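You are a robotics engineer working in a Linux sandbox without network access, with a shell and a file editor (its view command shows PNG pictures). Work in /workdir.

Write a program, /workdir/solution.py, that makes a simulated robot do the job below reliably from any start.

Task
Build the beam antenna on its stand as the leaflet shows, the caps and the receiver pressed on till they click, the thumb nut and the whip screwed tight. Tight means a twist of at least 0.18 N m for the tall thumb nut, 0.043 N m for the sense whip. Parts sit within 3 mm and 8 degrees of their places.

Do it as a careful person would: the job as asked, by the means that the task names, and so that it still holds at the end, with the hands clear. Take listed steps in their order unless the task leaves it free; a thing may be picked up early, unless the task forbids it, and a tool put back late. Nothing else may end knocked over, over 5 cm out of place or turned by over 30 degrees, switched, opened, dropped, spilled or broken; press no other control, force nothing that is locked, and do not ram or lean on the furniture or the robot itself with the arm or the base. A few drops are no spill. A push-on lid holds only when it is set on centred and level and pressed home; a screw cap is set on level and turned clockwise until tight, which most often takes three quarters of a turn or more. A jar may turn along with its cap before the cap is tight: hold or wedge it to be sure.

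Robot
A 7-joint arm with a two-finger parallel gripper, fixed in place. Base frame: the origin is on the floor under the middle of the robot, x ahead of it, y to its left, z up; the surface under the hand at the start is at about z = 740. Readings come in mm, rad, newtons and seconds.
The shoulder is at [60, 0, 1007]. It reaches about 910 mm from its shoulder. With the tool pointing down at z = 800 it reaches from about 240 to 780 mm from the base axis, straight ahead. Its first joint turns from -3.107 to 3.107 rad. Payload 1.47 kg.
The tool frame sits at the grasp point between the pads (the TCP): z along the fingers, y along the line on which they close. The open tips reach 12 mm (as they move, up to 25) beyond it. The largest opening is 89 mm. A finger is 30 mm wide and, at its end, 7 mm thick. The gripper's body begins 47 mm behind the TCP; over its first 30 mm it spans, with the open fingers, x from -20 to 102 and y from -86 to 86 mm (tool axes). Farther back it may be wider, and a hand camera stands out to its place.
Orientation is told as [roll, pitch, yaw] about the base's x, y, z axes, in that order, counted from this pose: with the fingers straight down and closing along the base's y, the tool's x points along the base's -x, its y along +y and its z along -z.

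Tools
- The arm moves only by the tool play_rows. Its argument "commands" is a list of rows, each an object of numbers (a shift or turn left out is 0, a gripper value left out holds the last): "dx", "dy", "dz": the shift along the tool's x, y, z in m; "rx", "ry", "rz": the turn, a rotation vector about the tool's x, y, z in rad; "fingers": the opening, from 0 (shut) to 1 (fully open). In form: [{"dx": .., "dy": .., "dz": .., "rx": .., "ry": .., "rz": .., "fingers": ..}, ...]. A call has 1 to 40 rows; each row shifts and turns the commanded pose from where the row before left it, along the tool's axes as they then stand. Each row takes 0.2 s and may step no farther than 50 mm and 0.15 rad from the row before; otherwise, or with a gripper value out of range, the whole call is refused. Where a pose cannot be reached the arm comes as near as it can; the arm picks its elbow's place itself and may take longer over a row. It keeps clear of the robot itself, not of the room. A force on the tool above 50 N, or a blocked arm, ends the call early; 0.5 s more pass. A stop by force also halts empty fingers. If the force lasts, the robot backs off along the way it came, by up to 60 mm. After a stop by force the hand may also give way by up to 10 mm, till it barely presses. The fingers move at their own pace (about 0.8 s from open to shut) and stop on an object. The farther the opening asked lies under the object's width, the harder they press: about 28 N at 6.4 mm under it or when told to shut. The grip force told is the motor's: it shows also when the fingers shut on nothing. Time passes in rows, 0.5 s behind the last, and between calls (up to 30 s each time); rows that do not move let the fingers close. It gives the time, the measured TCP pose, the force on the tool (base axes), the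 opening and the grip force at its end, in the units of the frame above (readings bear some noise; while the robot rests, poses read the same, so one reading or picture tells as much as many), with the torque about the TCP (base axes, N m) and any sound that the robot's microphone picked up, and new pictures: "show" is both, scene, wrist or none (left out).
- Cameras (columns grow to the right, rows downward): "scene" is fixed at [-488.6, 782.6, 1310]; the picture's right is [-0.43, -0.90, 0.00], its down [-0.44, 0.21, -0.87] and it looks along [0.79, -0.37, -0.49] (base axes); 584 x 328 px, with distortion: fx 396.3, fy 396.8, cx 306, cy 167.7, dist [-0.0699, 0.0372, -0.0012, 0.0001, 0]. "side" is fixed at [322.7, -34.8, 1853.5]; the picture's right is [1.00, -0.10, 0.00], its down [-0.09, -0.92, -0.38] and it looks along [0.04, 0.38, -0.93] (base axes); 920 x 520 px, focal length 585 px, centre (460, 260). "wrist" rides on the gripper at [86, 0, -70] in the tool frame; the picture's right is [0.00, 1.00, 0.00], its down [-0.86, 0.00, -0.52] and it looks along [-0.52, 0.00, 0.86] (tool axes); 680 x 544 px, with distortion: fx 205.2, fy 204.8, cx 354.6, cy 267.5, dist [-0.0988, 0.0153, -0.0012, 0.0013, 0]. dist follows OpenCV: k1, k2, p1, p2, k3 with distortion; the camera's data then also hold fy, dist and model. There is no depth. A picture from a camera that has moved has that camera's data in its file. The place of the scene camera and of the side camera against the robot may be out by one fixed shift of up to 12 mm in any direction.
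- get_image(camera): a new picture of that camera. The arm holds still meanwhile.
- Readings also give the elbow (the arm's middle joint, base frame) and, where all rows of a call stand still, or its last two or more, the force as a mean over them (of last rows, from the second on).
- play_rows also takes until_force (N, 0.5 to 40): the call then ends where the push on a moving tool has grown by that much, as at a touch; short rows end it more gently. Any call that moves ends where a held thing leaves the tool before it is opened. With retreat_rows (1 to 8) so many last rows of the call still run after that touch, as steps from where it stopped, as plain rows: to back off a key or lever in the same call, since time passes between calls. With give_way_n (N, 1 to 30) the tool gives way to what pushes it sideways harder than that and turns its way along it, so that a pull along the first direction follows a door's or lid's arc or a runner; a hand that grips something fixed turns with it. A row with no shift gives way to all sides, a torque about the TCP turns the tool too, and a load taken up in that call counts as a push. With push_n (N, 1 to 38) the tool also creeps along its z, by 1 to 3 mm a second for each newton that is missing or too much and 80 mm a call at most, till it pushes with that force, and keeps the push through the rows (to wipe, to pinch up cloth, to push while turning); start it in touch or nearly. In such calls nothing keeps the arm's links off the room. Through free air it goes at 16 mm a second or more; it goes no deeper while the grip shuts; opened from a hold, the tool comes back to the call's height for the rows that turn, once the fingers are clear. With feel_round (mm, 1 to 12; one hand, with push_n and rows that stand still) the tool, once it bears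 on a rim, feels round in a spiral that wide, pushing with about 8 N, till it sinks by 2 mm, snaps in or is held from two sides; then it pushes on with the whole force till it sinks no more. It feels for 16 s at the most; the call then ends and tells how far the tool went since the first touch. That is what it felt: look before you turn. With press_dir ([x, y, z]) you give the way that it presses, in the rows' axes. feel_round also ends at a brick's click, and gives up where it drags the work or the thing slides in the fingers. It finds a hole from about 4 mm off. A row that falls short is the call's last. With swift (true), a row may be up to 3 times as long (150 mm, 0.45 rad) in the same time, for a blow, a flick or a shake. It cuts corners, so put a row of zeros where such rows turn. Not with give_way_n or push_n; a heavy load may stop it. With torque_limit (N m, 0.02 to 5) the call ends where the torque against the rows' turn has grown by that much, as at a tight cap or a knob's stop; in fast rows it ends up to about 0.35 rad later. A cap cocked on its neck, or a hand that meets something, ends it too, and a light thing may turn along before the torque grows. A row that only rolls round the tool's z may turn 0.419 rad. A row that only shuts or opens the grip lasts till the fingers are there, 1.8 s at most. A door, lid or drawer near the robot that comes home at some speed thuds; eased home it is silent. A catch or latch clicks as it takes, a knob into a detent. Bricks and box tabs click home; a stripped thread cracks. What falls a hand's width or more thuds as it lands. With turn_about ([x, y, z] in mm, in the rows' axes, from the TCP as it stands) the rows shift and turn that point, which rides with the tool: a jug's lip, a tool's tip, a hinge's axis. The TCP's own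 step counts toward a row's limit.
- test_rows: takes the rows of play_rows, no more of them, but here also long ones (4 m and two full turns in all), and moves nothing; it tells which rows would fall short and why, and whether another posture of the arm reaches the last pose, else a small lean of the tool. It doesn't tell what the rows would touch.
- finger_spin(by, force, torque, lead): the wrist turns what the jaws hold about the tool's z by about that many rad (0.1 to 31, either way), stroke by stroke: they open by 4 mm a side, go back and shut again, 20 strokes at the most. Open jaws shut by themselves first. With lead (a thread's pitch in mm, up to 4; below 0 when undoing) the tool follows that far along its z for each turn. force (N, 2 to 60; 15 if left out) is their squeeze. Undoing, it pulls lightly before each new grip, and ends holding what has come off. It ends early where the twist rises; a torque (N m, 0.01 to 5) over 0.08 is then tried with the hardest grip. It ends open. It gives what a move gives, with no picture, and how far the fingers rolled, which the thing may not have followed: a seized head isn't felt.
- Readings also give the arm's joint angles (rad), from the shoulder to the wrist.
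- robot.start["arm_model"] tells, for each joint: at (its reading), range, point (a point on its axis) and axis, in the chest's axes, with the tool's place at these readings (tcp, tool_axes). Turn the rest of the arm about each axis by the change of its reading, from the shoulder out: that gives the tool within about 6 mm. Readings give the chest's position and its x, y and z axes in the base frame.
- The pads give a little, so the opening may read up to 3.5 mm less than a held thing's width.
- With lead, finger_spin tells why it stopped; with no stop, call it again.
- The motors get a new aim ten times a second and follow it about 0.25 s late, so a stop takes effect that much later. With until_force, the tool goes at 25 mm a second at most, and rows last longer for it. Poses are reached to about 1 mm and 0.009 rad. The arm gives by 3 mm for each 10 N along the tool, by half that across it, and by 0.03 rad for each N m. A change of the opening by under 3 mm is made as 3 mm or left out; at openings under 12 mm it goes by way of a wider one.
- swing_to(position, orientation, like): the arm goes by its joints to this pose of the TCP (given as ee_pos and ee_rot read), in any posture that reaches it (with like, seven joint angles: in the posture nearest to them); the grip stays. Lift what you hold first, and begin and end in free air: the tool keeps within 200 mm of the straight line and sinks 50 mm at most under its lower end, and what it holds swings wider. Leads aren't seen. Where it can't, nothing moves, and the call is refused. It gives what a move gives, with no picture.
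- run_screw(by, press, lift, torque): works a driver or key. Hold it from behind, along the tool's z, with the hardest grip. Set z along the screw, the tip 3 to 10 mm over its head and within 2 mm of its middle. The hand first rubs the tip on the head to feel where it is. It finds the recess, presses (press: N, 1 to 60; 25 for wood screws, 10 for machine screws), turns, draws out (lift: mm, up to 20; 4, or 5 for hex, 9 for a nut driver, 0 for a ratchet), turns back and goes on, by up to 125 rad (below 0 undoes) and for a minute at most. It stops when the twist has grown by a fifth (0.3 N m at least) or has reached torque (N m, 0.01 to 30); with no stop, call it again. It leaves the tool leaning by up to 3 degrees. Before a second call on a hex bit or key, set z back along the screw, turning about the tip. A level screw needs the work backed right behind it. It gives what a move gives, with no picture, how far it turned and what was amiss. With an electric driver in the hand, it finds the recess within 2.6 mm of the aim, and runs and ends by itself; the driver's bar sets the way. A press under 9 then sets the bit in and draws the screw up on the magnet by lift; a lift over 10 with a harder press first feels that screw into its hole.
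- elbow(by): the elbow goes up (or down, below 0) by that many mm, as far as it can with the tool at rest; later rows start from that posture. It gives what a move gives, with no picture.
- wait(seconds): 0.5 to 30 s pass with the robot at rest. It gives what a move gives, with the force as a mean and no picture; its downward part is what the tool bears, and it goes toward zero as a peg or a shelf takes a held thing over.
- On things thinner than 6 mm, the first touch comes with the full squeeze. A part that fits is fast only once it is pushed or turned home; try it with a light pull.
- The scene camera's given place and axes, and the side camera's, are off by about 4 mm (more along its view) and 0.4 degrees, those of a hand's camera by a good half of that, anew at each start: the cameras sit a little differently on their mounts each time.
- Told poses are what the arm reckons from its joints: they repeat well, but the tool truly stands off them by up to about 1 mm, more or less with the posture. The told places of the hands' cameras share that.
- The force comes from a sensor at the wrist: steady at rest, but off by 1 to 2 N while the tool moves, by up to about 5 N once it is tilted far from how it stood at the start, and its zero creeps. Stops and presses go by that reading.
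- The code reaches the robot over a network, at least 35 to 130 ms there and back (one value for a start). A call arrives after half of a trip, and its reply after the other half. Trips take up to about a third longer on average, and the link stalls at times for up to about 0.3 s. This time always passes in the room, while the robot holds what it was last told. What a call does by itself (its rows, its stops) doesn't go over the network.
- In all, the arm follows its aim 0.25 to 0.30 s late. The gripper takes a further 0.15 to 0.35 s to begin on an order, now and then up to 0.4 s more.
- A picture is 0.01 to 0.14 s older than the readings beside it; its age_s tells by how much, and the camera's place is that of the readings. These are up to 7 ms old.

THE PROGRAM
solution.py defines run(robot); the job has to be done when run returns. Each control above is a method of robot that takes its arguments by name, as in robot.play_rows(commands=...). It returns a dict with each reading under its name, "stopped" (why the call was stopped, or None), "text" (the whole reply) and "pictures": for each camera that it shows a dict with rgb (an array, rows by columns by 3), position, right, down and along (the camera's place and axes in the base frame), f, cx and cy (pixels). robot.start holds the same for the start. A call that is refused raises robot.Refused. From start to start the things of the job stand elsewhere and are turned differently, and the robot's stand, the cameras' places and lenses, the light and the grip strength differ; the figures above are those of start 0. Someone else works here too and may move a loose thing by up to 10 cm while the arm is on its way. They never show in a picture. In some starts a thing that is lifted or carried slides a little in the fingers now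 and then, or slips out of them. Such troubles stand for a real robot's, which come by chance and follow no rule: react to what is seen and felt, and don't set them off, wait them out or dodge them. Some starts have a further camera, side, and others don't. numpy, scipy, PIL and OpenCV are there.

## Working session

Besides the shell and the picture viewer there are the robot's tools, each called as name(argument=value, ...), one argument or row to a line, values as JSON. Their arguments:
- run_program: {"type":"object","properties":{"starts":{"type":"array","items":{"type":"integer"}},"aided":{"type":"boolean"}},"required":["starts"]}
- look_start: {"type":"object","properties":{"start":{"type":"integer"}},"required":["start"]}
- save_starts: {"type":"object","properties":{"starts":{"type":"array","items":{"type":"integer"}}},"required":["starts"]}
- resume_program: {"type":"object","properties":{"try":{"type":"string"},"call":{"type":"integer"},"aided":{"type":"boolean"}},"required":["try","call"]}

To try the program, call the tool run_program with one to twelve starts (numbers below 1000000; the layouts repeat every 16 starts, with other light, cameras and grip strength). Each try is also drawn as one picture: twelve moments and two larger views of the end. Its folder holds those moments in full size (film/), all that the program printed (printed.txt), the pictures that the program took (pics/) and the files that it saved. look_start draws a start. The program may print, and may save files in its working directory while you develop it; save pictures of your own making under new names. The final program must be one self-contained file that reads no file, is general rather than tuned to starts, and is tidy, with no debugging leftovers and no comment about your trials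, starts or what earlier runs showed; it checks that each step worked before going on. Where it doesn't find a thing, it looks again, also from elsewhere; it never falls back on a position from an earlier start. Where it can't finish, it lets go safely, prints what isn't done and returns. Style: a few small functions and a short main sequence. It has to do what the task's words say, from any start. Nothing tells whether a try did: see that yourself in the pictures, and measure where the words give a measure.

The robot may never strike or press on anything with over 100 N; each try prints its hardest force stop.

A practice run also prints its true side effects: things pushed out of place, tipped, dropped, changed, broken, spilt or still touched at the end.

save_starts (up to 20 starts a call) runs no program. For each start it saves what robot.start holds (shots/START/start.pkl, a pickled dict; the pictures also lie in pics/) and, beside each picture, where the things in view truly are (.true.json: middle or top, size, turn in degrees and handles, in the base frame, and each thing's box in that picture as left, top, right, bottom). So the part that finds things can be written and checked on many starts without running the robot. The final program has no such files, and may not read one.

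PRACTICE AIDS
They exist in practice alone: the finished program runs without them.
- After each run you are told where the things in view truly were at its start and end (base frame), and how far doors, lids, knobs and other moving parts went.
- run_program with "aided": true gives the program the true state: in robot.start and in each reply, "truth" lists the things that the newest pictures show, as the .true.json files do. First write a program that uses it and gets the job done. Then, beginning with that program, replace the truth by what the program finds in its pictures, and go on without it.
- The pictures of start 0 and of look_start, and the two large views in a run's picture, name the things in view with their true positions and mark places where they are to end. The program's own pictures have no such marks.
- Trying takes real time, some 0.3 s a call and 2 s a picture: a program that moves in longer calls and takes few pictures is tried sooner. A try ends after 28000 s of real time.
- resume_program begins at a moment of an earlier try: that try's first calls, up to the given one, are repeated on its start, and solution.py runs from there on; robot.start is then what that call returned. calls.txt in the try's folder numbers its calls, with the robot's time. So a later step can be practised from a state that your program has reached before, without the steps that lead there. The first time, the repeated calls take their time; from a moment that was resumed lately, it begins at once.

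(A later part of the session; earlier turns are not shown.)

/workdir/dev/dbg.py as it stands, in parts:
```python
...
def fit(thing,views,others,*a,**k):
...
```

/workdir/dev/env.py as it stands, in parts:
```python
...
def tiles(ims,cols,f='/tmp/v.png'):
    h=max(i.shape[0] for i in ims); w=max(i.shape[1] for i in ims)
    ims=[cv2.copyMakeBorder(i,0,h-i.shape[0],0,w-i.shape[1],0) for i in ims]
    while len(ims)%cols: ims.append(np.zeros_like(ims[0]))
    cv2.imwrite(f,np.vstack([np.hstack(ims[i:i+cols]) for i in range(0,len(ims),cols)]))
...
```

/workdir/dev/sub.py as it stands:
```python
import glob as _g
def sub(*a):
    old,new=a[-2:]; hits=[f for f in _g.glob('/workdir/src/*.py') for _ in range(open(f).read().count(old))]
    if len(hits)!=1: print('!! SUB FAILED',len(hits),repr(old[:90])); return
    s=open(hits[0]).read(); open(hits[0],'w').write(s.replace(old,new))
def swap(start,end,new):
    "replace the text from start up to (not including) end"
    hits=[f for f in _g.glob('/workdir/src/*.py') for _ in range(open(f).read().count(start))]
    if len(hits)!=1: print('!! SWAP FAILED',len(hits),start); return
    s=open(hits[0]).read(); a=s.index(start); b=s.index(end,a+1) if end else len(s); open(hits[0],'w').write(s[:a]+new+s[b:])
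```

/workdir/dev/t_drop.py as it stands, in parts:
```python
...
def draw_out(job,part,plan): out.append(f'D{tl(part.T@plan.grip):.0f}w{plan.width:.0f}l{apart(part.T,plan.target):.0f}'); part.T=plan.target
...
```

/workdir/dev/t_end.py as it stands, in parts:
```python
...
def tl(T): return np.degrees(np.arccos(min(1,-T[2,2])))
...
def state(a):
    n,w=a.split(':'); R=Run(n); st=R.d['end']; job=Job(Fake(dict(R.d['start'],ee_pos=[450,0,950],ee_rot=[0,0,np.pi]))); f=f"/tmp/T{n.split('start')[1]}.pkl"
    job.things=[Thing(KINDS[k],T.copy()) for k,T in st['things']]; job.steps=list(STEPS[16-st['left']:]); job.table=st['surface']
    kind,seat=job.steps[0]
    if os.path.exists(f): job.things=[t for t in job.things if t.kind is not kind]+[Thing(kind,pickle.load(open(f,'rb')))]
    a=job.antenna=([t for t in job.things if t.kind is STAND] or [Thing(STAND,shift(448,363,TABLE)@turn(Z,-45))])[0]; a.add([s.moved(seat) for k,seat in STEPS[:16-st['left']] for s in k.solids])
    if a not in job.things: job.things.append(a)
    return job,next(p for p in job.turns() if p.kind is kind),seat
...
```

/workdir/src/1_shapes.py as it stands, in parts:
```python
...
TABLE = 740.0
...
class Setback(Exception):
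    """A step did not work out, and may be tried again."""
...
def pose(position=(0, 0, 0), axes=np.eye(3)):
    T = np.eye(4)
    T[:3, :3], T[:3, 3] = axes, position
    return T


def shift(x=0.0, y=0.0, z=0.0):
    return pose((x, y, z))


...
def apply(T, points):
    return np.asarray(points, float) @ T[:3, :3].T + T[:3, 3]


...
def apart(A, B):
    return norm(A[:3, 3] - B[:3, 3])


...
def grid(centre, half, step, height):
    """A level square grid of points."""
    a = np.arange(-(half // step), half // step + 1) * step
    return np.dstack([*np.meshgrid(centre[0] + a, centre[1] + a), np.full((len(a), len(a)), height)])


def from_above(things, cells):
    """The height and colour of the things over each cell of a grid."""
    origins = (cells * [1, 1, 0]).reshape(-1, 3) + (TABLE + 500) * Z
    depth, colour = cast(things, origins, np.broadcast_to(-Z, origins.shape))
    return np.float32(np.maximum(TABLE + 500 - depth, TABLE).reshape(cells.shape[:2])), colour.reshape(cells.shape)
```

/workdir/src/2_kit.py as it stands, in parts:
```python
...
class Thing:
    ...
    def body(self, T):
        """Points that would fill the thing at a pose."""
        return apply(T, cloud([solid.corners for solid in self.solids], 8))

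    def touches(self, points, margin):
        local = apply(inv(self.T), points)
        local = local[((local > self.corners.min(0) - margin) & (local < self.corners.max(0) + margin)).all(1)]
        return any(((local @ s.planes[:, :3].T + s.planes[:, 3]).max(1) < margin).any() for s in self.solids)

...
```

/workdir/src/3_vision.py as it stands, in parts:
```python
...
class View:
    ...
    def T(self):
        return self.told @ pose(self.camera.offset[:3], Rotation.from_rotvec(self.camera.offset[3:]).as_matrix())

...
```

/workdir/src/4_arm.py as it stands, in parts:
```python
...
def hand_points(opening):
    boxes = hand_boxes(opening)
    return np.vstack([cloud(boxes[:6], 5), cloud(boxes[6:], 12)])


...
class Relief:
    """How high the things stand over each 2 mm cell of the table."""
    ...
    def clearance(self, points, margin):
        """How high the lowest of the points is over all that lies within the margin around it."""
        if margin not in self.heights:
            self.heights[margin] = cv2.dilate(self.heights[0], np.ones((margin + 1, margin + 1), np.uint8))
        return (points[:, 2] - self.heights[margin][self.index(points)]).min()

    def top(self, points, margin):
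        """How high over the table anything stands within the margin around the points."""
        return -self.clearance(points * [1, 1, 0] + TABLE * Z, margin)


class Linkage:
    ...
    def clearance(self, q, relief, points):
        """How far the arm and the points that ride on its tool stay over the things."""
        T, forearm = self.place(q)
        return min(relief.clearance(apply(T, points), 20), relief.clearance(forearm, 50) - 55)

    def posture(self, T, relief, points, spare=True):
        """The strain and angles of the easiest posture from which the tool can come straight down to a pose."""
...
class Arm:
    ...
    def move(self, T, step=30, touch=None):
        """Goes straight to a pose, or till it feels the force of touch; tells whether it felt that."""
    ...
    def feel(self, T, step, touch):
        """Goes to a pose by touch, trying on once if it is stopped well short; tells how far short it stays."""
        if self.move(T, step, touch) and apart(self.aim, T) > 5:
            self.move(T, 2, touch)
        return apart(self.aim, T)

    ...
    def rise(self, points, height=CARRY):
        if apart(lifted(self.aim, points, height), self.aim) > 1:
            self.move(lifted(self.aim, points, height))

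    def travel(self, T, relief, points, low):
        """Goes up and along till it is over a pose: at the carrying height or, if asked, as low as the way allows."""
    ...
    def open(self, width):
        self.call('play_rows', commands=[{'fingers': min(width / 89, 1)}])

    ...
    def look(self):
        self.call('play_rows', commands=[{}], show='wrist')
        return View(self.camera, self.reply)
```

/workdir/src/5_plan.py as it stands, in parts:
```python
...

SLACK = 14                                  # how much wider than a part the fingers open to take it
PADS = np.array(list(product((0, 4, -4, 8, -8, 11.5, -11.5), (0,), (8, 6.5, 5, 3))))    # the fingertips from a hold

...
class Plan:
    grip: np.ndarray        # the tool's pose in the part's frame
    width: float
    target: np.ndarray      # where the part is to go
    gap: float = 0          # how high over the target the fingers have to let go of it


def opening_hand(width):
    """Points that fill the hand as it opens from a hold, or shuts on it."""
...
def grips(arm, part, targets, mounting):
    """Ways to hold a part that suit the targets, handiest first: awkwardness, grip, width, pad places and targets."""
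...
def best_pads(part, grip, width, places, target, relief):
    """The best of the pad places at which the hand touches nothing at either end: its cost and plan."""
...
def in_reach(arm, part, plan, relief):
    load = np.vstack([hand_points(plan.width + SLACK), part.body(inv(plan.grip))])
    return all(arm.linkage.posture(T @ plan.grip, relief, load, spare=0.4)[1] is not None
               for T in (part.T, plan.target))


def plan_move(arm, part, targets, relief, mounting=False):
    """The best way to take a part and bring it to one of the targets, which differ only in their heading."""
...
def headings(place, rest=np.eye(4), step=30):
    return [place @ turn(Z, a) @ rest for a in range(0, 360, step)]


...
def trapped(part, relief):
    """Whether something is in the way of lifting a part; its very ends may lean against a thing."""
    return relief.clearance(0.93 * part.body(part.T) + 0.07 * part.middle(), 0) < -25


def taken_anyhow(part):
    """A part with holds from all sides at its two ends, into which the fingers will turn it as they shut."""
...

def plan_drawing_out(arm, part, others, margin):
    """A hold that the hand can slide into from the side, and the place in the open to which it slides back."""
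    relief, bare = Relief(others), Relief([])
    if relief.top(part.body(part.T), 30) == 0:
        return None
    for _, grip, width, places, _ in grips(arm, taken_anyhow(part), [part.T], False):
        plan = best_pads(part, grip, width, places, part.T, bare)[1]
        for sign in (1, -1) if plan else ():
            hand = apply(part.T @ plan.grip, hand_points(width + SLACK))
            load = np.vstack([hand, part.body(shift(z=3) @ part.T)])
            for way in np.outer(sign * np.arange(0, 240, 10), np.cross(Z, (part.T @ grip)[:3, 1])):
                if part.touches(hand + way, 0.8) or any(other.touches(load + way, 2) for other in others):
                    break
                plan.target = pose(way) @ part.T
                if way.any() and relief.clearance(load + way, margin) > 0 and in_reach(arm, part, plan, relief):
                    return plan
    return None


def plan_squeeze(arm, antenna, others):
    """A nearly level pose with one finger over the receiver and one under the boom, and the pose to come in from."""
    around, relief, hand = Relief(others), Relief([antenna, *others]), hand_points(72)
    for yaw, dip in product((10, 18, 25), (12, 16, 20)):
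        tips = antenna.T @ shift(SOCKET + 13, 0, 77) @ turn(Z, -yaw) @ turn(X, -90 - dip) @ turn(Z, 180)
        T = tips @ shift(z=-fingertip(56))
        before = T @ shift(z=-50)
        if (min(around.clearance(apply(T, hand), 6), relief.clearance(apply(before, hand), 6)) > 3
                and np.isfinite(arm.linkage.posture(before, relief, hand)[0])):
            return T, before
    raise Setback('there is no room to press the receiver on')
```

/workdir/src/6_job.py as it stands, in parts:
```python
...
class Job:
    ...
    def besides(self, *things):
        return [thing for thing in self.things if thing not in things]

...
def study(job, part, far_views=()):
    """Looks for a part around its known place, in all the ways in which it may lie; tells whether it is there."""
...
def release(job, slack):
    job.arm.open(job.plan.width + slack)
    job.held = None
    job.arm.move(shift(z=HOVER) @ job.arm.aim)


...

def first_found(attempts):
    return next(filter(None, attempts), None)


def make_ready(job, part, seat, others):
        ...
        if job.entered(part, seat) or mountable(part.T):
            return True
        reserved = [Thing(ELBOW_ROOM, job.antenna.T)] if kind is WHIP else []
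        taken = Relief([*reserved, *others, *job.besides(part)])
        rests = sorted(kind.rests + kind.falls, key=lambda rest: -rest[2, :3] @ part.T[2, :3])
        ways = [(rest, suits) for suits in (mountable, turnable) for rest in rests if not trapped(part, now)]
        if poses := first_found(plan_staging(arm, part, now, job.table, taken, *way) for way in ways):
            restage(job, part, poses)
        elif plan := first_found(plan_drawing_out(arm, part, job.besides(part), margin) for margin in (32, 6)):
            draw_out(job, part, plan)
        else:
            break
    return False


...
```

```bash
cd /workdir; cat dev/t_drop.py; cat dev/dbglib.py; cat /tmp/slips.py; nproc; cat src/1_shapes.py
```

```text
# dev/t_drop.py KINDWORD near|open N seed : random drop poses, planner only
exec(open('/workdir/dev/dbglib.py').read())
class Fake:
    class Refused(Exception): pass
    def __init__(s,start): s.start=start
word,where,N,seed=sys.argv[1],sys.argv[2],int(sys.argv[3]),int(sys.argv[4]); rng=np.random.default_rng(seed)
def tl(T): return np.degrees(np.arccos(min(1,-T[2,2])))
def restage(job,part,poses):
    plan=plan_move(job.arm,part,poses,Relief(job.besides(part))); out.append(f'R{tl(part.T@plan.grip):.0f}/{tl(plan.target@plan.grip):.0f}w{plan.width:.0f}g{plan.gap:.0f}'); part.T=plan.target
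def draw_out(job,part,plan): out.append(f'D{tl(part.T@plan.grip):.0f}w{plan.width:.0f}l{apart(part.T,plan.target):.0f}'); part.T=plan.target
runs=[Run(os.path.basename(d)) for d in sorted(glob.glob('/workdir/runs/03[34]_start*'))]; ok=0; ims=[]
for n in range(N):
    while True:
        R=runs[rng.integers(len(runs))]; ms=[st for name,c,st in R.d['marks'] if name=='mount_next' and word in STEPS[16-st['left']][0].name]
        if ms: break
    st=ms[rng.integers(len(ms))]; job=Job(Fake(dict(R.d['start'],ee_pos=[450,0,950],ee_rot=[0,0,np.pi])))
    job.things=[Thing(KINDS[k],T.copy()) for k,T in st['things']]; job.steps=list(STEPS[16-st['left']:]); job.table=st.get('surface',None) if 'surface' in st else np.load(f"/workdir/data/table{R.dir.split('start')[-1]}.npy")
    a=job.antenna=[t for t in job.things if t.kind is STAND][0]; a.add([s.moved(seat) for k,seat in STEPS[:16-st['left']] for s in k.solids])
    kind,seat=job.steps[0]; part=next(p for p in job.turns() if p.kind is kind); job.things=[t for t in job.things if t is part or t.kind is not kind]; T0=part.T; rests=[*kind.rests,*kind.falls]+([lying(15,180)] if kind is CAP else [])
    while True:
        k=rng.integers(len(rests)) if len(sys.argv)<6 else int(sys.argv[5])
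        xy=apply(a.T,(rng.uniform(-260,230),rng.uniform(-120,120),0))[:2] if where=='near' else T0[:2,3]+rng.uniform(0,0.5)*(a.T-T0)[:2,3]+rng.normal(0,35,2)
        part.T=shift(*xy,TABLE)@turn(Z,rng.uniform(0,360))@rests[k]
        if not any(o.touches(part.body(part.T),0) for o in job.besides(part)): break
    out=[]; t0=time.time(); loc=apply(inv(a.T),part.T[:3,3])[:2].round(); r=norm(part.T[:2,3]); hd=bearing((inv(a.T)@part.T)[:,2 if k and kind.round else 0])
    T1=part.T; res=make_ready(job,part,seat,job.besides(part)); ok+=res
    print('ok  ' if res else 'FAIL',R.dir[-7:],16-st['left'],'rest',k,loc,f'r{r:.0f} h{hd:.0f}',*out,f'{time.time()-t0:.0f}s',flush=True)
    if not res:
        part.T=T1; h,c=from_above(job.things,grid(a.T[:3,3],330,1.5,TABLE)); h2,_=from_above([part],grid(a.T[:3,3],330,1.5,TABLE)); im=np.uint8(np.clip(np.nan_to_num(c)[:,:,::-1]*130,0,255)); im[h2>TABLE]=(255,0,255); cv2.putText(im,f'{n} {R.dir[-7:]} {k}',(4,14),0,0.5,(0,255,255),1); ims.append(im)
if ims: tiles(ims,4,f'/tmp/f_{word}.png')
print(word,where,ok,'of',N)
exec(open('/workdir/dev/env.py').read())
from PIL import Image
KINDS={x.name:x for x in [ROBOT,STAND,BOOM,HOLDER,LEAFLET,*ELEMENTS,RECEIVER,CAP,NUT,WHIP]}
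class Run:
    def __init__(s,name):
        s.dir=glob.glob(f'/workdir/runs/{name}*')[0]; s.d=pickle.load(open(s.dir+'/dbg.pkl','rb')); s.looks=s.d['looks']
        s.pics=sorted([f for f in glob.glob(s.dir+'/pics/*_wrist.png') if not os.path.basename(f).startswith('000')],key=lambda f:int(os.path.basename(f).split('_')[0]))[-len(s.looks):]
    def reply(s,i):
        r=dict(s.looks[i]['reply']); r['pictures']={'wrist':dict(r['pictures']['wrist'],rgb=np.array(Image.open(s.pics[i]).convert('RGB')))}; return r
    def camera(s):
        c=Camera(); c.offset,c.table=s.d['end']['offset'].copy(),s.d['end']['table']; return c
    def view(s,i,cam=None): return View(cam or s.camera(),s.reply(i))
    def things(s,i):
        st=s.looks[i]['state']; th=[Thing(KINDS[n],T.copy()) for n,T in st['things']]
        for a in th:
            if a.kind is STAND: a.add([x.moved(seat) for k,seat in STEPS[:16-st['left']] for x in k.solids])
        return th
def raw(view,at,half,size=400,gain=0.55,text=''):
    c=view.project(np.array([at]))[0]; k=size/2/half
    M=np.array([[k,0,size/2-c[0]*k],[0,k,size/2-c[1]*k]])
    im=cv2.warpAffine((np.clip(view.image[:,:,::-1]*gain,0,1)**0.8*255).astype(np.uint8),M,(size,size),flags=cv2.INTER_CUBIC)
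    cv2.putText(im,text,(4,14),0,0.45,(255,255,0),1); return im
import glob,re,numpy as np
P=r'\[(-?[\d.]+) (-?[\d.]+) (-?[\d.]+)\]'
for f in sorted(glob.glob('/workdir/runs/04[235678]*/log.txt')+glob.glob('/workdir/runs/039*/log.txt')):
    L=open(f).read().split('\n')
    for i,l in enumerate(L):
        if 'SETBACK' in l and ('left the tool' in l or 'sit right' in l):
            g=max(j for j in range(i) if 'GRASP' in L[j]); name=re.search(r'GRASP ([a-z ]+)\[',L[g]).group(1)
            c=max(j for j in range(i) if L[j].strip().endswith('CARRY'))
            calls=[x for x in L[c:i] if ' . ' in x]
            k=next((k for k,x in enumerate(calls) if float(re.search(r' o ([\d.]+)',x).group(1))<3 or 'left' in x),len(calls)-1)
            p0=np.array(re.search(P,[x for x in L[:c] if ' . ' in x][-1]).groups(),float); p=np.array(re.search(P,calls[k]).groups(),float)
            s=next((x for x in L[i:i+400] if 'STUDY '+name in x),None)
            q=np.array(re.search(P,s).groups(),float) if s else None
            print(f.split('/')[-2][:13].ljust(13),name[:9].ljust(9),'mount' if 'INSERT' in L[c-1] else 'stage',k,calls[k].split('.')[2].split()[0] if 0 else calls[k].split(' . ')[1][:8],f'up {p[2]-p0[2]:.0f} along {np.hypot(*(p-p0)[:2]):.0f}', 'rest %.0f from slip, %.0f from start, z %.0f'%(np.hypot(*(q-p)[:2]),np.hypot(*(q-p0)[:2]),q[2]) if s else 'LOST','thud' if any('thud' in x for x in L[c:i+3]) else '')
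2
"""Builds the beam antenna on its stand.

Things are found by fitting their shapes to pictures of the wrist camera. Each part is picked up, turned over on
the table if need be, lined up over its seat, lowered by touch and then pressed or screwed home.
Lengths are in mm, forces in N, and poses are 4 x 4 matrices in the base frame.
"""
from collections import Counter
from dataclasses import dataclass, replace
from functools import lru_cache
from itertools import combinations, product

import cv2
import numpy as np
from numpy.linalg import inv, norm
from scipy.spatial import ConvexHull
from scipy.spatial.transform import Rotation

TABLE = 740.0
X, Y, Z = np.eye(3)


class Setback(Exception):
    """A step did not work out, and may be tried again."""


class Refusal(Setback):
    """The robot would not make a move."""


# ---------------------------------------------------------------- poses and solids

def pose(position=(0, 0, 0), axes=np.eye(3)):
    T = np.eye(4)
    T[:3, :3], T[:3, 3] = axes, position
    return T


def shift(x=0.0, y=0.0, z=0.0):
    return pose((x, y, z))


def turn(axis, degrees):
    return pose(axes=Rotation.from_rotvec(np.radians(degrees) * axis).as_matrix())


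def tool_pose(reply):
    return pose(reply['ee_pos'], Rotation.from_euler('xyz', reply['ee_rot']).as_matrix() * [-1, 1, -1])


def apply(T, points):
    return np.asarray(points, float) @ T[:3, :3].T + T[:3, 3]


def twist(A, B):
    """The rotation vector that turns pose A into pose B, in A's axes."""
    return Rotation.from_matrix(A[:3, :3].T @ B[:3, :3]).as_rotvec()


def apart(A, B):
    return norm(A[:3, 3] - B[:3, 3])


def bearing(v):
    return np.degrees(np.arctan2(v[1], v[0]))


def box(x, y, z):
    """Corners of a box; each side is a range or a half length."""
    return np.array(list(product(*[s if np.ndim(s) else (-s, s) for s in (x, y, z)])), float)


def lathe(*profile, sides=20):
    """Corners of a round body about z with the given (radius, height) outline."""
    a = np.arange(sides) * 2 * np.pi / sides
    return np.vstack([np.c_[r * np.cos(a), r * np.sin(a), np.full(sides, z)] for r, z in profile])


def cloud(bodies, spacing):
    """A lattice of points that fills the bounding box of each body."""
    sides = [[np.linspace(a, b, int((b - a) / spacing) + 2) for a, b in zip(c.min(0), c.max(0))] for c in bodies]
    return np.vstack([list(product(*three)) for three in sides])


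class Solid:
    """A convex body. Its colour is given as a multiple of the table's."""

    def __init__(self, corners, colour):
        hull = ConvexHull(corners)
        self.corners, self.colour = corners, np.ones(3) * colour
        self.planes = np.unique(hull.equations.round(5), axis=0)
        self.centre = (corners.min(0) + corners.max(0)) / 2
        self.radius = norm(corners - self.centre, axis=1).max()
        normals = hull.equations[:, :3]
        edges = [(np.delete(hull.simplices[f], k), (f, g)) for f, beside in enumerate(hull.neighbors)
                 for k, g in enumerate(beside) if f < g and normals[f] @ normals[g] < 0.9999]
        self.edges, self.faces = corners[[e for e, _ in edges]], normals[[f for _, f in edges]]

    def moved(self, T):
        return Solid(apply(T, self.corners), self.colour)


def cast(things, origins, rays):
    """The distance along each ray to the first of the things or to the table, and the colour seen there."""
    origins = np.broadcast_to(origins, rays.shape)
    depth, colour = (origins[:, 2] - TABLE + 3) / np.maximum(-rays[:, 2], 1e-3), np.ones(rays.shape)

    def passing(o, d, centre, radius):
        v = centre - o
        return np.nonzero(np.einsum('ij,ij->i', v, v) - np.einsum('ij,ij->i', v, d) ** 2 < radius ** 2)[0]

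    for thing in things:
        near = passing(origins, rays, thing.T[:3, 3], thing.radius)
        o, d = apply(inv(thing.T), origins[near]), rays[near] @ thing.T[:3, :3]
        for solid in thing.solids if len(near) else ():
            i = passing(o, d, solid.centre, solid.radius)
            if len(i):
                slope = d[i] @ solid.planes[:, :3].T + 1e-9
                t = -(o[i] @ solid.planes[:, :3].T + solid.planes[:, 3]) / slope
                entry = np.where(slope < 0, t, 0)
                face, entry = entry.argmax(1), entry.max(1)
                hit = (entry < np.where(slope > 0, t, np.inf).min(1)) & (entry < depth[near[i]])
                light = 0.42 + 0.58 * np.clip(solid.planes[face[hit], :3] @ thing.T[2, :3], -0.3, 1)
                depth[near[i[hit]]], colour[near[i[hit]]] = entry[hit], np.outer(light, solid.colour)
    return depth, colour


def grid(centre, half, step, height):
    """A level square grid of points."""
    a = np.arange(-(half // step), half // step + 1) * step
    return np.dstack([*np.meshgrid(centre[0] + a, centre[1] + a), np.full((len(a), len(a)), height)])


def from_above(things, cells):
    """The height and colour of the things over each cell of a grid."""
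    origins = (cells * [1, 1, 0]).reshape(-1, 3) + (TABLE + 500) * Z
    depth, colour = cast(things, origins, np.broadcast_to(-Z, origins.shape))
    return np.float32(np.maximum(TABLE + 500 - depth, TABLE).reshape(cells.shape[:2])), colour.reshape(cells.shape)
```

```bash
cd /workdir && cat dev/env.py | head -30; export OMP_NUM_THREADS=1 OPENBLAS_NUM_THREADS=1; (timeout 270 python3 dev/t_drop.py element near 24 1 > /tmp/d_el.txt 2>&1 &) ; timeout 270 python3 dev/t_drop.py cap near 24 1 > /tmp/d_cap.txt 2>&1; sleep 5; cat /tmp/d_el.txt /tmp/d_cap.txt
```

```text
import sys,glob,time,pickle,json,os
os.environ['OMP_NUM_THREADS']='1'; os.environ['OPENBLAS_NUM_THREADS']='1'
for f in sorted(glob.glob('/workdir/src/*.py')): exec(compile(open(f).read(),f,'exec'))
np.set_printoptions(precision=2,suppress=True,linewidth=170); cv2.setNumThreads(1)
if 'tool_pose' not in globals():
    def tool_pose(reply): return pose(reply['ee_pos'],Rotation.from_euler('xyz',reply['ee_rot']).as_matrix()@np.diag([-1.,1,-1]))
def truths(s):
    out={}
    for f in glob.glob(f'/workdir/shots/{s}/pics/*.true.json'):
        for t in json.load(open(f))['things']: out[t['name'],tuple(t['centre'])]=t
    return list(out.values())
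def middle(th): return apply(th.T,(th.corners.min(0)+th.corners.max(0))/2)
def tiles(ims,cols,f='/tmp/v.png'):
    h=max(i.shape[0] for i in ims); w=max(i.shape[1] for i in ims)
    ims=[cv2.copyMakeBorder(i,0,h-i.shape[0],0,w-i.shape[1],0) for i in ims]
    while len(ims)%cols: ims.append(np.zeros_like(ims[0]))
    cv2.imwrite(f,np.vstack([np.hstack(ims[i:i+cols]) for i in range(0,len(ims),cols)]))
def over(view,things,others=(),size=400,half=None,text='',at=None,focus=None):
    os_=[o for t in things for o in outlines(t,[view],[*things,*others],focus)]
    uv=np.vstack([o.uv for o in os_]) if os_ else np.array([[340.,260]])
    c=(uv.min(0)+uv.max(0))/2 if at is None else view.project(np.array([at]))[0]
    half=half or max(np.ptp(uv,axis=0).max()/2+8,20); k=size/2/half
    M=np.array([[k,0,size/2-c[0]*k],[0,k,size/2-c[1]*k]])
    im=cv2.warpAffine((np.clip(view.image[:,:,::-1]*0.55,0,1)**0.8*255).astype(np.uint8),M,(size,size),flags=cv2.INTER_CUBIC)
    for o in os_:
        for u,a in zip(o.uv,o.agreement()): cv2.circle(im,tuple((M@np.r_[u,1]).round().astype(int)),1,(0,255,255) if a>0.4 else (0,0,255),-1)
    cv2.putText(im,text,(4,14),0,0.45,(255,255,0),1)
    return im
ok   start14 5 rest 1 [-189.  108.] r670 h160 R53/37w26g0 11s
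ok   _start9 7 rest 0 [146. -22.] r608 h-117 D0w30l120 1s
ok   _start2 2 rest 1 [-111.  -11.] r514 h-178 D8w16l180 R38/52w26g0 3s
FAIL start12 4 rest 1 [-131.   60.] r588 h101 13s
ok   _start0 4 rest 0 [221. 111.] r769 h-54 R8/8w22g0 1s
ok   start10 5 rest 1 [-181.  113.] r780 h69 R23/23w6g0 R53/37w26g0 10s
ok   start10 3 rest 1 [-229.   34.] r738 h-176 D30w6l90 R7/7w6g0 R53/37w26g0 15s
ok   _start0 5 rest 1 [152.   2.] r645 h112 D0w10l150 R45/45w26g13 7s
ok   _start0 7 rest 1 [-188.   77.] r723 h123 D8w44l20 R0/0w6g0 R30/60w26g0 17s
ok   _start6 6 rest 1 [133. -74.] r510 h-136 R0/0w6g0 R30/60w26g0 14s
ok   _start3 3 rest 0 [149. -52.] r564 h122 R0/0w6g0 3s
ok   _start5 5 rest 1 [212. -84.] r472 h156 R53/37w26g0 6s
ok   start12 7 rest 1 [  29. -114.] r418 h99 R30/60w26g0 7s
ok   _start8 2 rest 1 [174.  38.] r565 h146 D15w19l200 R60/30w26g0 8s
ok   _start5 6 rest 1 [ 147. -105.] r432 h160 R30/60w26g2 2s
ok   _start0 4 rest 0 [-54. -95.] r530 h-87 R0/0w22g0 1s
FAIL _start6 4 rest 1 [-164.  119.] r721 h-179 10s
ok   start15 2 rest 0 [-224.  -58.] r482 h5 D7w22l80 1s
ok   _start3 6 rest 1 [-81. -12.] r560 h-108 D45w13l220 R30/60w26g0 10s
ok   _start5 2 rest 0 [-160.  -52.] r512 h-157 D8w22l80 1s
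ok   _start5 3 rest 1 [216.  66.] r615 h159 R38/52w26g4 2s
ok   start15 6 rest 0 [-222.   -3.] r535 h167 D7w14l110 2s
ok   start14 3 rest 0 [-146.   82.] r632 h-130 D7w25l110 3s
ok   _start9 7 rest 1 [-66. 106.] r681 h123 R7/7w6g0 R60/30w26g0 14s
element near 22 of 24
ok   start14 11 rest 2 [-189.  108.] r670 h-144 D0w16l100 R30/60w16g11 R38/52w16g12 21s
FAIL _start9 13 rest 1 [146. -22.] r608 h153 14s
FAIL _start2 8 rest 2 [-111.  -11.] r520 h168 20s
FAIL start12 9 rest 2 [-131.   60.] r588 h72 34s
ok   _start0 10 rest 1 [221. 111.] r769 h-144 R8/8w16g0 R53/37w16g11 7s
FAIL start10 11 rest 2 [-181.  113.] r779 h6 D15w16l40 22s
FAIL start10 10 rest 0 [46. 66.] r658 h-50 14s
ok   _start6 13 rest 0 [54. 85.] r658 h-102 R15/15w16g0 10s
FAIL _start0 10 rest 0 [142.  44.] r684 h-32 80s
ok   _start3 13 rest 0 [133. -74.] r537 h73 R0/0w16g0 10s
FAIL _start0 13 rest 2 [170.  -7.] r641 h116 29s
```

```bash
cd /workdir && sed -i 's#runs/04\[235678\]\*/log.txt#runs/0[45][12368]*/log.txt#' /tmp/slips.py && python3 /tmp/slips.py 2>&1 | tail -50
```

```text
039_start27   yellow el mount 1 swing [5 up 135 along 167 rest 58 from slip, 111 from start, z 740 thud
039_start27   purple el mount 0 play_ n5 up 135 along 1 rest 1 from slip, 1 from start, z 740 thud
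039_start27   purple el mount 1 swing [4 up 136 along 73 rest 34 from slip, 39 from start, z 740 thud
039_start29   boom      mount 0 play_ n5 up 105 along 1 rest 48 from slip, 49 from start, z 740 
039_start31   green ele stage 0 play_ n5 up 106 along 0 rest 39 from slip, 39 from start, z 739 
039_start31   receiver  stage 1 swing [6 up 135 along 49 rest 10 from slip, 57 from start, z 756 
041_start21   blue elem stage 1 swing [5 up 135 along 1 rest 2 from slip, 1 from start, z 740 thud
041_start25   blue elem mount 0 play_ n5 up 124 along 1 rest 7 from slip, 6 from start, z 740 
041_start25   cap       mount 0 play_ n5 up 137 along 0 rest 147 from slip, 147 from start, z 755 
041_start28   cap       stage 4 play_ n1 up 13 along 582 rest 581 from slip, 6 from start, z 740 
041_start28   red eleme mount 3 play_ n1 up 100 along 525 LOST 
041_start28   purple el mount 1 swing [4 up 136 along 136 rest 5 from slip, 131 from start, z 740 thud
041_start28   cap       stage 2 swing [4 up 135 along 32 rest 11 from slip, 42 from start, z 748 thud
041_start28   cap       mount 1 swing [5 up 136 along 234 LOST 
041_start38   thumb nut stage 0 play_ n5 up 136 along 1 rest 64 from slip, 64 from start, z 747 thud
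041_start38   purple el stage 1 swing [4 up 117 along 66 rest 78 from slip, 46 from start, z 741 thud
041_start38   purple el stage 0 play_ n5 up 133 along 1 rest 25 from slip, 25 from start, z 740 
041_start38   receiver  mount 2 swing [1 up 131 along 277 rest 154 from slip, 265 from start, z 762 thud
041_start39   yellow el stage 0 play_ n5 up 127 along 1 rest 1 from slip, 0 from start, z 740 
042_start50   blue elem mount 0 play_ n5 up 135 along 0 rest 14 from slip, 14 from start, z 740 thud
042_start53   cap       stage 0 play_ n5 up 135 along 1 rest 89 from slip, 89 from start, z 740 
042_start56   receiver  stage 1 swing [4 up 160 along 131 rest 62 from slip, 70 from start, z 756 thud
042_start59   whip      stage 2 swing [2 up 147 along 270 rest 737 from slip, 586 from start, z 748 thud
042_start59   cap       mount 4 play_ n1 up 100 along 577 rest 574 from slip, 4 from start, z 740 
043_start60   orange el mount 0 play_ n5 up 104 along 1 rest 29 from slip, 28 from start, z 740 
043_start64   whip      mount 0 play_ n5 up 136 along 0 rest 1 from slip, 1 from start, z 740 
043_start65   whip      stage 3 play_ n5 up 33 along 151 rest 26 from slip, 167 from start, z 740 thud
043_start66   thumb nut mount 1 swing [5 up 138 along 76 rest 38 from slip, 92 from start, z 747 thud
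043_start66   thumb nut stage 2 swing [6 up 140 along 51 rest 45 from slip, 85 from start, z 747 thud
046_start85   boom      mount 0 play_ n5 up 134 along 0 rest 49 from slip, 49 from start, z 740 thud
046_start85   boom      mount 1 swing [3 up 145 along 39 rest 47 from slip, 61 from start, z 740 thud
046_start85   cap       mount 8 play_ n1 up 102 along 425 rest 425 from slip, 1 from start, z 740 
046_start91   cap       stage 1 swing [5 up 135 along 1 rest 181 from slip, 180 from start, z 740 thud
046_start91   orange el mount 1 swing [6 up 145 along 68 rest 13 from slip, 58 from start, z 740 thud
046_start91   purple el mount 1 swing [4 up 137 along 67 rest 4 from slip, 63 from start, z 740 
046_start94   cap       mount 1 swing [5 up 140 along 75 rest 227 from slip, 281 from start, z 740 
048_start100  cap       stage 4 play_ n1 up 13 along 93 rest 108 from slip, 15 from start, z 740 
048_start107  whip      mount 1 swing [4 up 136 along 1 rest 9 from slip, 9 from start, z 748 thud
048_start96   green ele mount 0 play_ n5 up 137 along 0 rest 1 from slip, 1 from start, z 739 thud
048_start96   cap       mount 1 swing [4 up 135 along 269 rest 155 from slip, 262 from start, z 740 
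048_start97   whip      stage 1 swing [3 up 143 along 35 rest 29 from slip, 65 from start, z 748 thud
048_start97   cap       stage 2 swing [5 up 133 along 128 rest 165 from slip, 37 from start, z 740 thud
048_start98   boom      mount 0 play_ n5 up 136 along 1 rest 45 from slip, 44 from start, z 740 
048_start98   boom      mount 0 play_ n5 up 136 along 0 rest 45 from slip, 45 from start, z 740 
048_start99   cap       stage 3 swing [1 up 135 along 221 rest 132 from slip, 93 from start, z 751 thud
048_start99   cap       stage 0 play_ n5 up 135 along 0 rest 178 from slip, 177 from start, z 740 
051_start113  cap       mount 1 swing [5 up 135 along 114 rest 80 from slip, 189 from start, z 740 
051_start113  cap       mount 1 play_ n3 up 135 along 0 rest 168 from slip, 167 from start, z 755 
051_start116  whip      stage 3 swing [4 up 145 along 65 rest 36 from slip, 36 from start, z 748 thud
051_start118  blue elem mount 0 play_ n5 up 134 along 1 rest 104 from slip, 105 from start, z 740 
```

View /tmp/f_element.png

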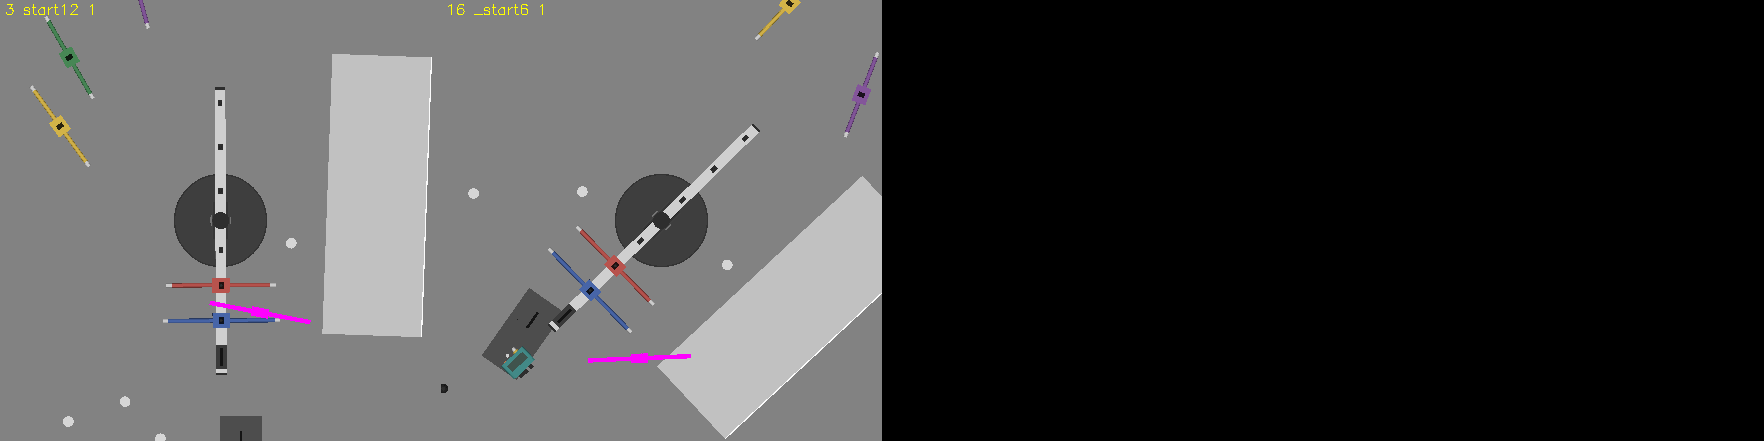

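```bash
cd /workdir && cat /tmp/pl.sh; cat /tmp/st.py; cat dev/t_plan.py; ls /tmp/T*.pkl; cat > /tmp/x1.py <<'P'
import sys; sys.argv=['x']
exec(open('/workdir/dev/t_end.py').read())
ims=[]
for a in ('051_start118:e','048_start97:c'):
    job,part,seat=state(a); others=job.besides(part); print(a,part.kind.name,part.T[:3,3],part.T[2,:3])
    g=grid(job.antenna.T[:3,3],400,1.5,TABLE); h,c=from_above(job.things,g); h2,_=from_above([part],g); im=np.uint8(np.clip(np.nan_to_num(c)[:,:,::-1]*130,0,255)); im[h2>TABLE]=(255,0,255); ims.append(im[::-1])
    for SLACK in (14,6):
        t=time.time(); p=plan_move(job.arm,part,[part.T],Relief(others)); print(' slack',SLACK,'in place',p and (tl(part.T@p.grip),p.width),'trapped',trapped(part,Relief(others)))
        p=plan_move(job.arm,taken_anyhow(part),[part.T],Relief(others)); print('   anyhow',p and (tl(part.T@p.grip),p.width,(part.T@p.grip)[:3,3]),time.time()-t)
tiles(ims,2)
P
python3 /tmp/x1.py
```

```text
cd /workdir; (timeout 560 python3 dev/t_plan.py 0 2 4 6 8 10 12 14 > /tmp/a.txt 2>&1 & timeout 560 python3 dev/t_plan.py 1 3 5 7 9 11 13 15 > /tmp/b.txt 2>&1; wait); sort -n /tmp/a.txt /tmp/b.txt
python3 - <<'P'
import cv2,numpy as np
ims=[cv2.imread(f'/tmp/p{s}.png') for s in range(16)]
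cv2.imwrite('/tmp/v.png',np.vstack([np.hstack(ims[i:i+4]) for i in range(0,16,4)]))
P
import re,sys,numpy as np
t=open(sys.argv[1]).read(); a=np.array(re.findall(r'<(\d+),(\d+)>',t),float); w=np.array(re.findall(r'\*(?:whip|thumb|cap)\[[^\]]*\] <(\d+),(\d+)>',t),float)
print(len(a),'edge pct',np.percentile(a[:,0],[0,10,25,50,75]),'dist',np.percentile(a[:,1],[25,50,75,100]),'round',len(w),np.percentile(w[:,0],[0,10,25,50,75]),np.percentile(w[:,1],[25,50,75,100]),'bad',re.findall(r'FAIL \w+|UNREACH|NOROUTE|NO SQ',t), 'lines',t.count('\n'))
exec(open('/workdir/dev/env.py').read())
KINDS={x.name:x for x in [STAND,BOOM,HOLDER,LEAFLET,*ELEMENTS,RECEIVER,CAP,NUT,WHIP]}
class Fake:
    class Refused(Exception): pass
    def __init__(s,start): s.start=start
def desc(job,part,plan):
    a=part.T@plan.grip; b=plan.target@plan.grip; hold=[h for h in [*part.kind.holds,*part.kind.corner_holds] if h[2]==plan.width]
    p=min([apply(inv(plan.grip),h[0]) for h in hold],key=lambda p:norm(p-[0,0,20]))
    return f"{part.kind.name.split()[0]}[r{norm(part.T[:2,3]):.0f} t{np.degrees(np.arccos(min(1,-a[2,2]))):.0f}/{np.degrees(np.arccos(min(1,-b[2,2]))):.0f} s{p[0]:.0f} d{fingertip(plan.width)-p[2]:.1f} w{plan.width:.0f}]"
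def go(job,T,n):
    relief=Relief(job.besides(job.held)); pts=job.load(); end=job.arm.linkage.posture(T,relief,pts,False)[1]
    if end is None: n.append('UNREACH'); return
    try: r=job.arm.linkage.route(job.q,end,relief,pts,np.inf); n.append(len(r))
    except Setback: n.append('NOROUTE')
    job.q=end; job.arm.T=T
def fake_move(job,part,targets,lean,tag):
    plan=plan_move(job.arm,part,targets,Relief(job.besides(part)),tag!='*'); n=[]
    job.arm.reply=dict(opening=plan.width+14); go(job,part.T@plan.grip,n); job.held,job.plan=part,plan; job.arm.reply=dict(opening=plan.width); go(job,plan.target@plan.grip,n); job.held=None
    d=desc(job,part,plan)
    if tag=='*' or any(isinstance(x,str) for x in n) or 't0/0 s0' not in d.replace('s-0','s0'): out.append(tag+d+''.join(x for x in n if isinstance(x,str)))
    job.plan=plan
def edge(job,p): h=ConvexHull(job.table[:,:2]).equations; return 45-(h[:,:2]@p[:2]+h[:,2]).max()
def grasp(job,part,poses): fake_move(job,part,poses,0,'*'); out.append(f'<{edge(job,job.plan.target[:3,3]):.0f},{apart(part.T,job.plan.target):.0f}>'); job.arm.aim=job.taken_from=part.T@job.plan.grip
def draw(job,full=0):
    cells=grid((450,100),680,2.5,TABLE); th=job.things+([job.built(job.antenna.T,16)] if full else [])
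    h,c=from_above(th,cells); return np.clip(np.nan_to_num(c,nan=0.2)*130,0,255)[::-1,60:-60,::-1].copy()
def carry(job,h,exact): pass
def release(job,s): pass
for s in map(int,sys.argv[1:]):
    t0=time.time(); st=pickle.load(open(f'/workdir/data/survey{s}.pkl','rb'))[0]; job=Job(Fake(st)); job.arm.feel=lambda *a:0; out=[]; job.arm.move=lambda *a:out.append('ESC')
    job.things+=[Thing(KINDS[n],T) for n,T in pickle.load(open(f'/workdir/data/found{s}.pkl','rb'))]
    if s==0 and ELEMENTS[0] in job.missing(): job.things.append(Thing(ELEMENTS[0],shift(842,338,TABLE)@turn(Z,47)))
    if s==8 and CAP in job.missing(): job.things.append(Thing(CAP,shift(*max([t['centre'] for t in truths(8) if 'cap' in t['name']],key=lambda c:norm(c[:2]))[:2],TABLE)))
    a=job.antenna=[t for t in job.things if t.kind is STAND][0]; lf=[t for t in job.things if t.kind is LEAFLET][0]
    a.T=pose(a.T[:3,3])@turn(Z,45*round(bearing(lf.T[:,1])/45)-90); job.table=np.load(f'/workdir/data/table{s}.npy'); job.q=np.array([0,-.1,0,2.1,0,.95,0])
    before=draw(job); lay_out(job); out.append('|'); t1=time.time(); cv2.imwrite(f'/tmp/p{s}.png',np.uint8(draw(job,1)*0.7+0.3*before))
    while job.steps:
        kind,seat=job.steps[0]; part=next(iter(job.turns()))
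        if not make_ready(job,part,seat,job.besides(part)): out.append('FAIL '+kind.name+str(part.T[:2,3].round()))
        else: fake_move(job,part,seatings(kind,a.T@seat),kind.lean,'')
        job.things.remove(part); a.add([x.moved(seat) for x in kind.solids]); job.steps.pop(0)
        if kind is RECEIVER:
            try: T,b=plan_squeeze(job.arm,a,job.besides(a)); n=[]; job.arm.reply=dict(opening=72); go(job,b,n); out.append(f'sq{n}')
            except Setback as e: out.append('NO SQUEEZE')
    print(f'{s:2d} {t1-t0:.0f}+{time.time()-t1:.0f}s',' '.join(out),flush=True)
051_start118:e blue element [278.45 497.7  740.59] [-0. -0.  1.]
 slack 14 in place None trapped True
   anyhow None 2.208303213119507
 slack 6 in place (np.float64(30.000002551715216), 6.4) trapped True
   anyhow (np.float64(30.000002551715216), 6.4, array([289.11, 453.09, 772.2 ])) 2.0698282718658447
048_start97:c cap [762.47 305.56 748.18] [ 0.  1. -0.]
 slack 14 in place None trapped False
   anyhow None 0.44774937629699707
 slack 6 in place None trapped False
   anyhow None 0.43069911003112793ls: cannot access '/tmp/T*.pkl': No such file or directory
```

View /tmp/v.png

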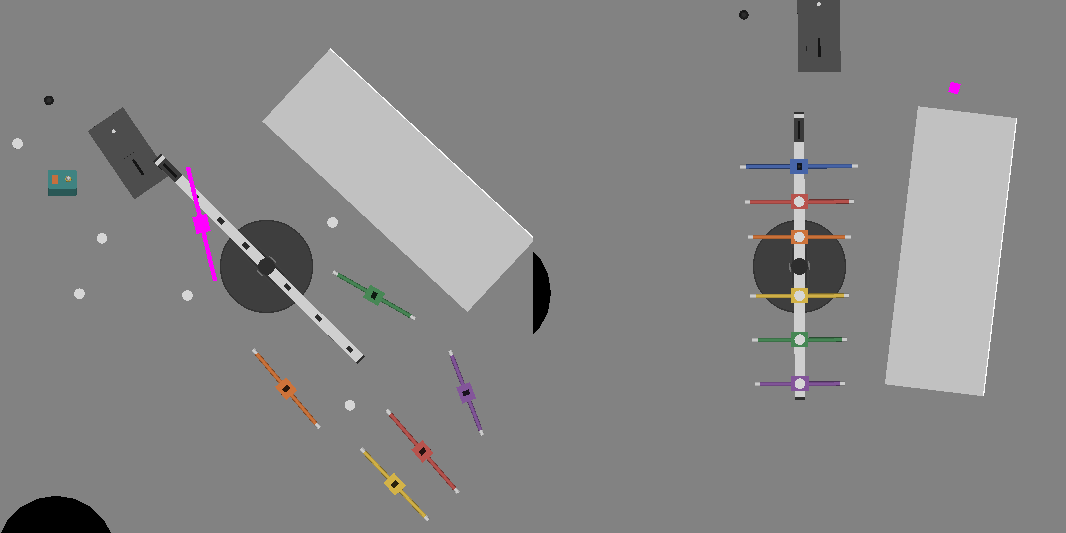

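```bash
cd /workdir && cp -r src bak/src_v4 && python3 - <<'P'
exec(open('/workdir/dev/sub.py').read())
sub("""SLACK = 14                                  # how much wider than a part the fingers open to take it
""","""SLACK, SNUG = 14, 6                         # how much wider than a part the fingers open: as a rule, and if cramped
""")
sub("""    gap: float = 0          # how high over the target the fingers have to let go of it
""","""    gap: float = 0          # how high over the target the fingers have to let go of it
    way_in: np.ndarray = None       # for drawing it out: the shift from the hold to where the hand comes down
    lift: float = 0                 # and how high it is lifted meanwhile
""")
swap("def plan_drawing_out(","def plan_squeeze(",'''def plan_drawing_out(arm, part, others, margin):
    """A hold that the hand can slide into, and a place in the open to which it can draw the part."""
    relief, bare = Relief(others), Relief([])

    def ways_out(points, directions, things, lift, room):
        for direction in directions:
            for way in np.outer(np.arange(0, 240, 10), direction):
                if any(thing.touches(points + way + lift * Z, 0.8 if thing is part else 2) for thing in things):
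                    break
                if relief.clearance(points + way, room) > 0:
                    yield way
                    break

    for _, grip, width, places, _ in grips(arm, taken_anyhow(part), [part.T], False):
        if plan := best_pads(part, grip, width, places, part.T, bare)[1]:
            hand, ahead = apply(part.T @ plan.grip, hand_points(width + SNUG)), np.cross(Z, (part.T @ grip)[:3, 1])
            load = np.vstack([hand, part.body(shift(z=3) @ part.T)])
            around = [T[:3, :3] @ ahead for T in headings(np.eye(4))]
            for way_in, lift in product(ways_out(hand, (ahead, -ahead), [part, *others], 0, 4), (2, 20)):
                for way in sorted(ways_out(load, around, others, lift - 2, margin), key=norm):
                    plan = Plan(plan.grip, width, pose(way) @ part.T, way_in=way_in, lift=lift)
                    if way.any() and in_reach(arm, part, replace(plan, target=pose(way_in) @ part.T), bare) and in_reach(arm, Thing(part.kind, plan.target), plan, relief):
                        return plan
    return None


''')
P
sed -n '/^def in_reach/,/^def plan_move/p' src/5_plan.py
```

```text
def in_reach(arm, part, plan, relief):
    load = np.vstack([hand_points(plan.width + SLACK), part.body(inv(plan.grip))])
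    return all(arm.linkage.posture(T @ plan.grip, relief, load, spare=0.4)[1] is not None
               for T in (part.T, plan.target))


def plan_move(arm, part, targets, relief, mounting=False):
```

```bash
cd /workdir && python3 - <<'P'
exec(open('/workdir/dev/sub.py').read())
sub("""    gap: float = 0          # how high over the target the fingers have to let go of it
    way_in: np.ndarray = None       # for drawing it out: the shift from the hold to where the hand comes down
    lift: float = 0                 # and how high it is lifted meanwhile
""","""    gap: float = 0          # how high over the target the fingers have to let go of it
""")
swap("def in_reach(","def plan_move(",'''def in_reach(arm, part, plan, relief, *passed):
    load = np.vstack([hand_points(plan.width + SLACK), part.body(inv(plan.grip))])
    return all(arm.linkage.posture(T @ plan.grip, relief, load, spare=0.4)[1] is not None
               for T in (part.T, plan.target, *passed))


''')
swap("def plan_drawing_out(","def plan_squeeze(",'''def ways_out(points, directions, things, relief, margin, lift=0):
    """Level ways, shortest first, along which the lifted points touch nothing till they are in the open."""
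    for length in range(0, 240, 10):
        for direction in list(directions):
            way = length * np.array(direction)
            if any(thing.touches(points + way + lift * Z, 1.5) for thing in things):
                directions.remove(direction)
            elif relief.clearance(points + way, margin) > 0:
                directions.remove(direction)
                yield pose(way)


def plan_drawing_out(arm, part, others, margin):
    """A plan to draw a part into the open, with the shift that the hand slides in from and the lift on the way."""
    relief, bare = Relief(others), Relief([])
    if relief.top(part.body(part.T), 30) == 0:
        return None
    for _, grip, width, places, _ in grips(arm, taken_anyhow(part), [part.T], False):
        if plan := best_pads(part, grip, width, places, part.T, bare)[1]:
            hand, ahead = apply(part.T @ plan.grip, hand_points(width + SNUG)), np.cross(Z, (part.T @ grip)[:3, 1])
            around = [tuple(apply(T, ahead)) for T in headings(np.eye(4))]
            way_in = next(ways_out(hand, around[::6], [part, *others], relief, 4), None)
            load = np.vstack([hand, part.body(shift(z=1) @ part.T)])
            for lift in (2, 20) if way_in is not None else ():
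                for way in ways_out(load, around[:], others, relief, margin, lift):
                    plan.target = way @ part.T
                    if apart(plan.target, part.T) and in_reach(arm, part, plan, relief, way_in @ part.T):
                        return plan, way_in, lift
    return None


''')
swap("def draw_out(","def first_found(",'''def draw_out(job, part, plan, way_in, lift):
    """Slides the hand in to a part that cannot be lifted where it lies, and draws it into the open."""
    arm, way, job.handled = job.arm, plan.target @ inv(part.T), part
    arm.rise(job.load())
    arm.open(plan.width + SNUG)
    job.travel(way_in @ part.T @ plan.grip)
    arm.feel(shift(z=2) @ way_in @ part.T @ plan.grip, 10, 4)
    fit(part, [arm.look()], job.things, (3, 3, 0.3, 0.003, 0.003, 0.1))
    hold = part.T @ plan.grip
    outside = way_in @ hold
    arm.move(outside)
    try:
        if arm.feel(hold, 5, 3) < 4:
            arm.open(0)
            outside, part.T = way @ hold, way @ part.T
            arm.move(shift(z=lift) @ hold, 10)
            arm.move(shift(z=lift) @ outside, 10)
    finally:
        arm.feel(shift(z=1) @ outside, 5, 6)
    job.plan = plan
    release(job, SNUG)
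    if not study(job, part):
        raise Setback(f'the {part.kind.name} did not come out')


''')
sub("""        elif plan := first_found(plan_drawing_out(arm, part, job.besides(part), margin) for margin in (32, 6)):
            draw_out(job, part, plan)""","""        elif drawing := first_found(plan_drawing_out(arm, part, job.besides(part), margin) for margin in (32, 6)):
            draw_out(job, part, *drawing)""")
P
sed -i 's/def draw_out(job,part,plan): out.append(f.D{tl(part.T@plan.grip):.0f}w{plan.width:.0f}l{apart(part.T,plan.target):.0f}.)/def draw_out(job,part,plan,wi,lift): out.append(f"D{tl(part.T@plan.grip):.0f}w{plan.width:.0f}l{apart(part.T,plan.target):.0f}i{norm(wi[:3,3]):.0f}h{lift}")/' dev/t_drop.py dev/t_end.py; grep -n "def draw_out" dev/t_*.py; python3 dev/t_end.py 051_start118:e 048_start97:c
```

```text
dev/t_drop.py:10:def draw_out(job,part,plan,wi,lift): out.append(f"D{tl(part.T@plan.grip):.0f}w{plan.width:.0f}l{apart(part.T,plan.target):.0f}i{norm(wi[:3,3]):.0f}h{lift}"); part.T=plan.target
dev/t_end.py:6:def draw_out(job,part,plan,wi,lift): out.append(f"D{tl(part.T@plan.grip):.0f}w{plan.width:.0f}l{apart(part.T,plan.target):.0f}i{norm(wi[:3,3]):.0f}h{lift}"); part.T=plan.target
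ok   051_start118:e D38w26l110i20h20 6s
FAIL 048_start97:c 11s
```

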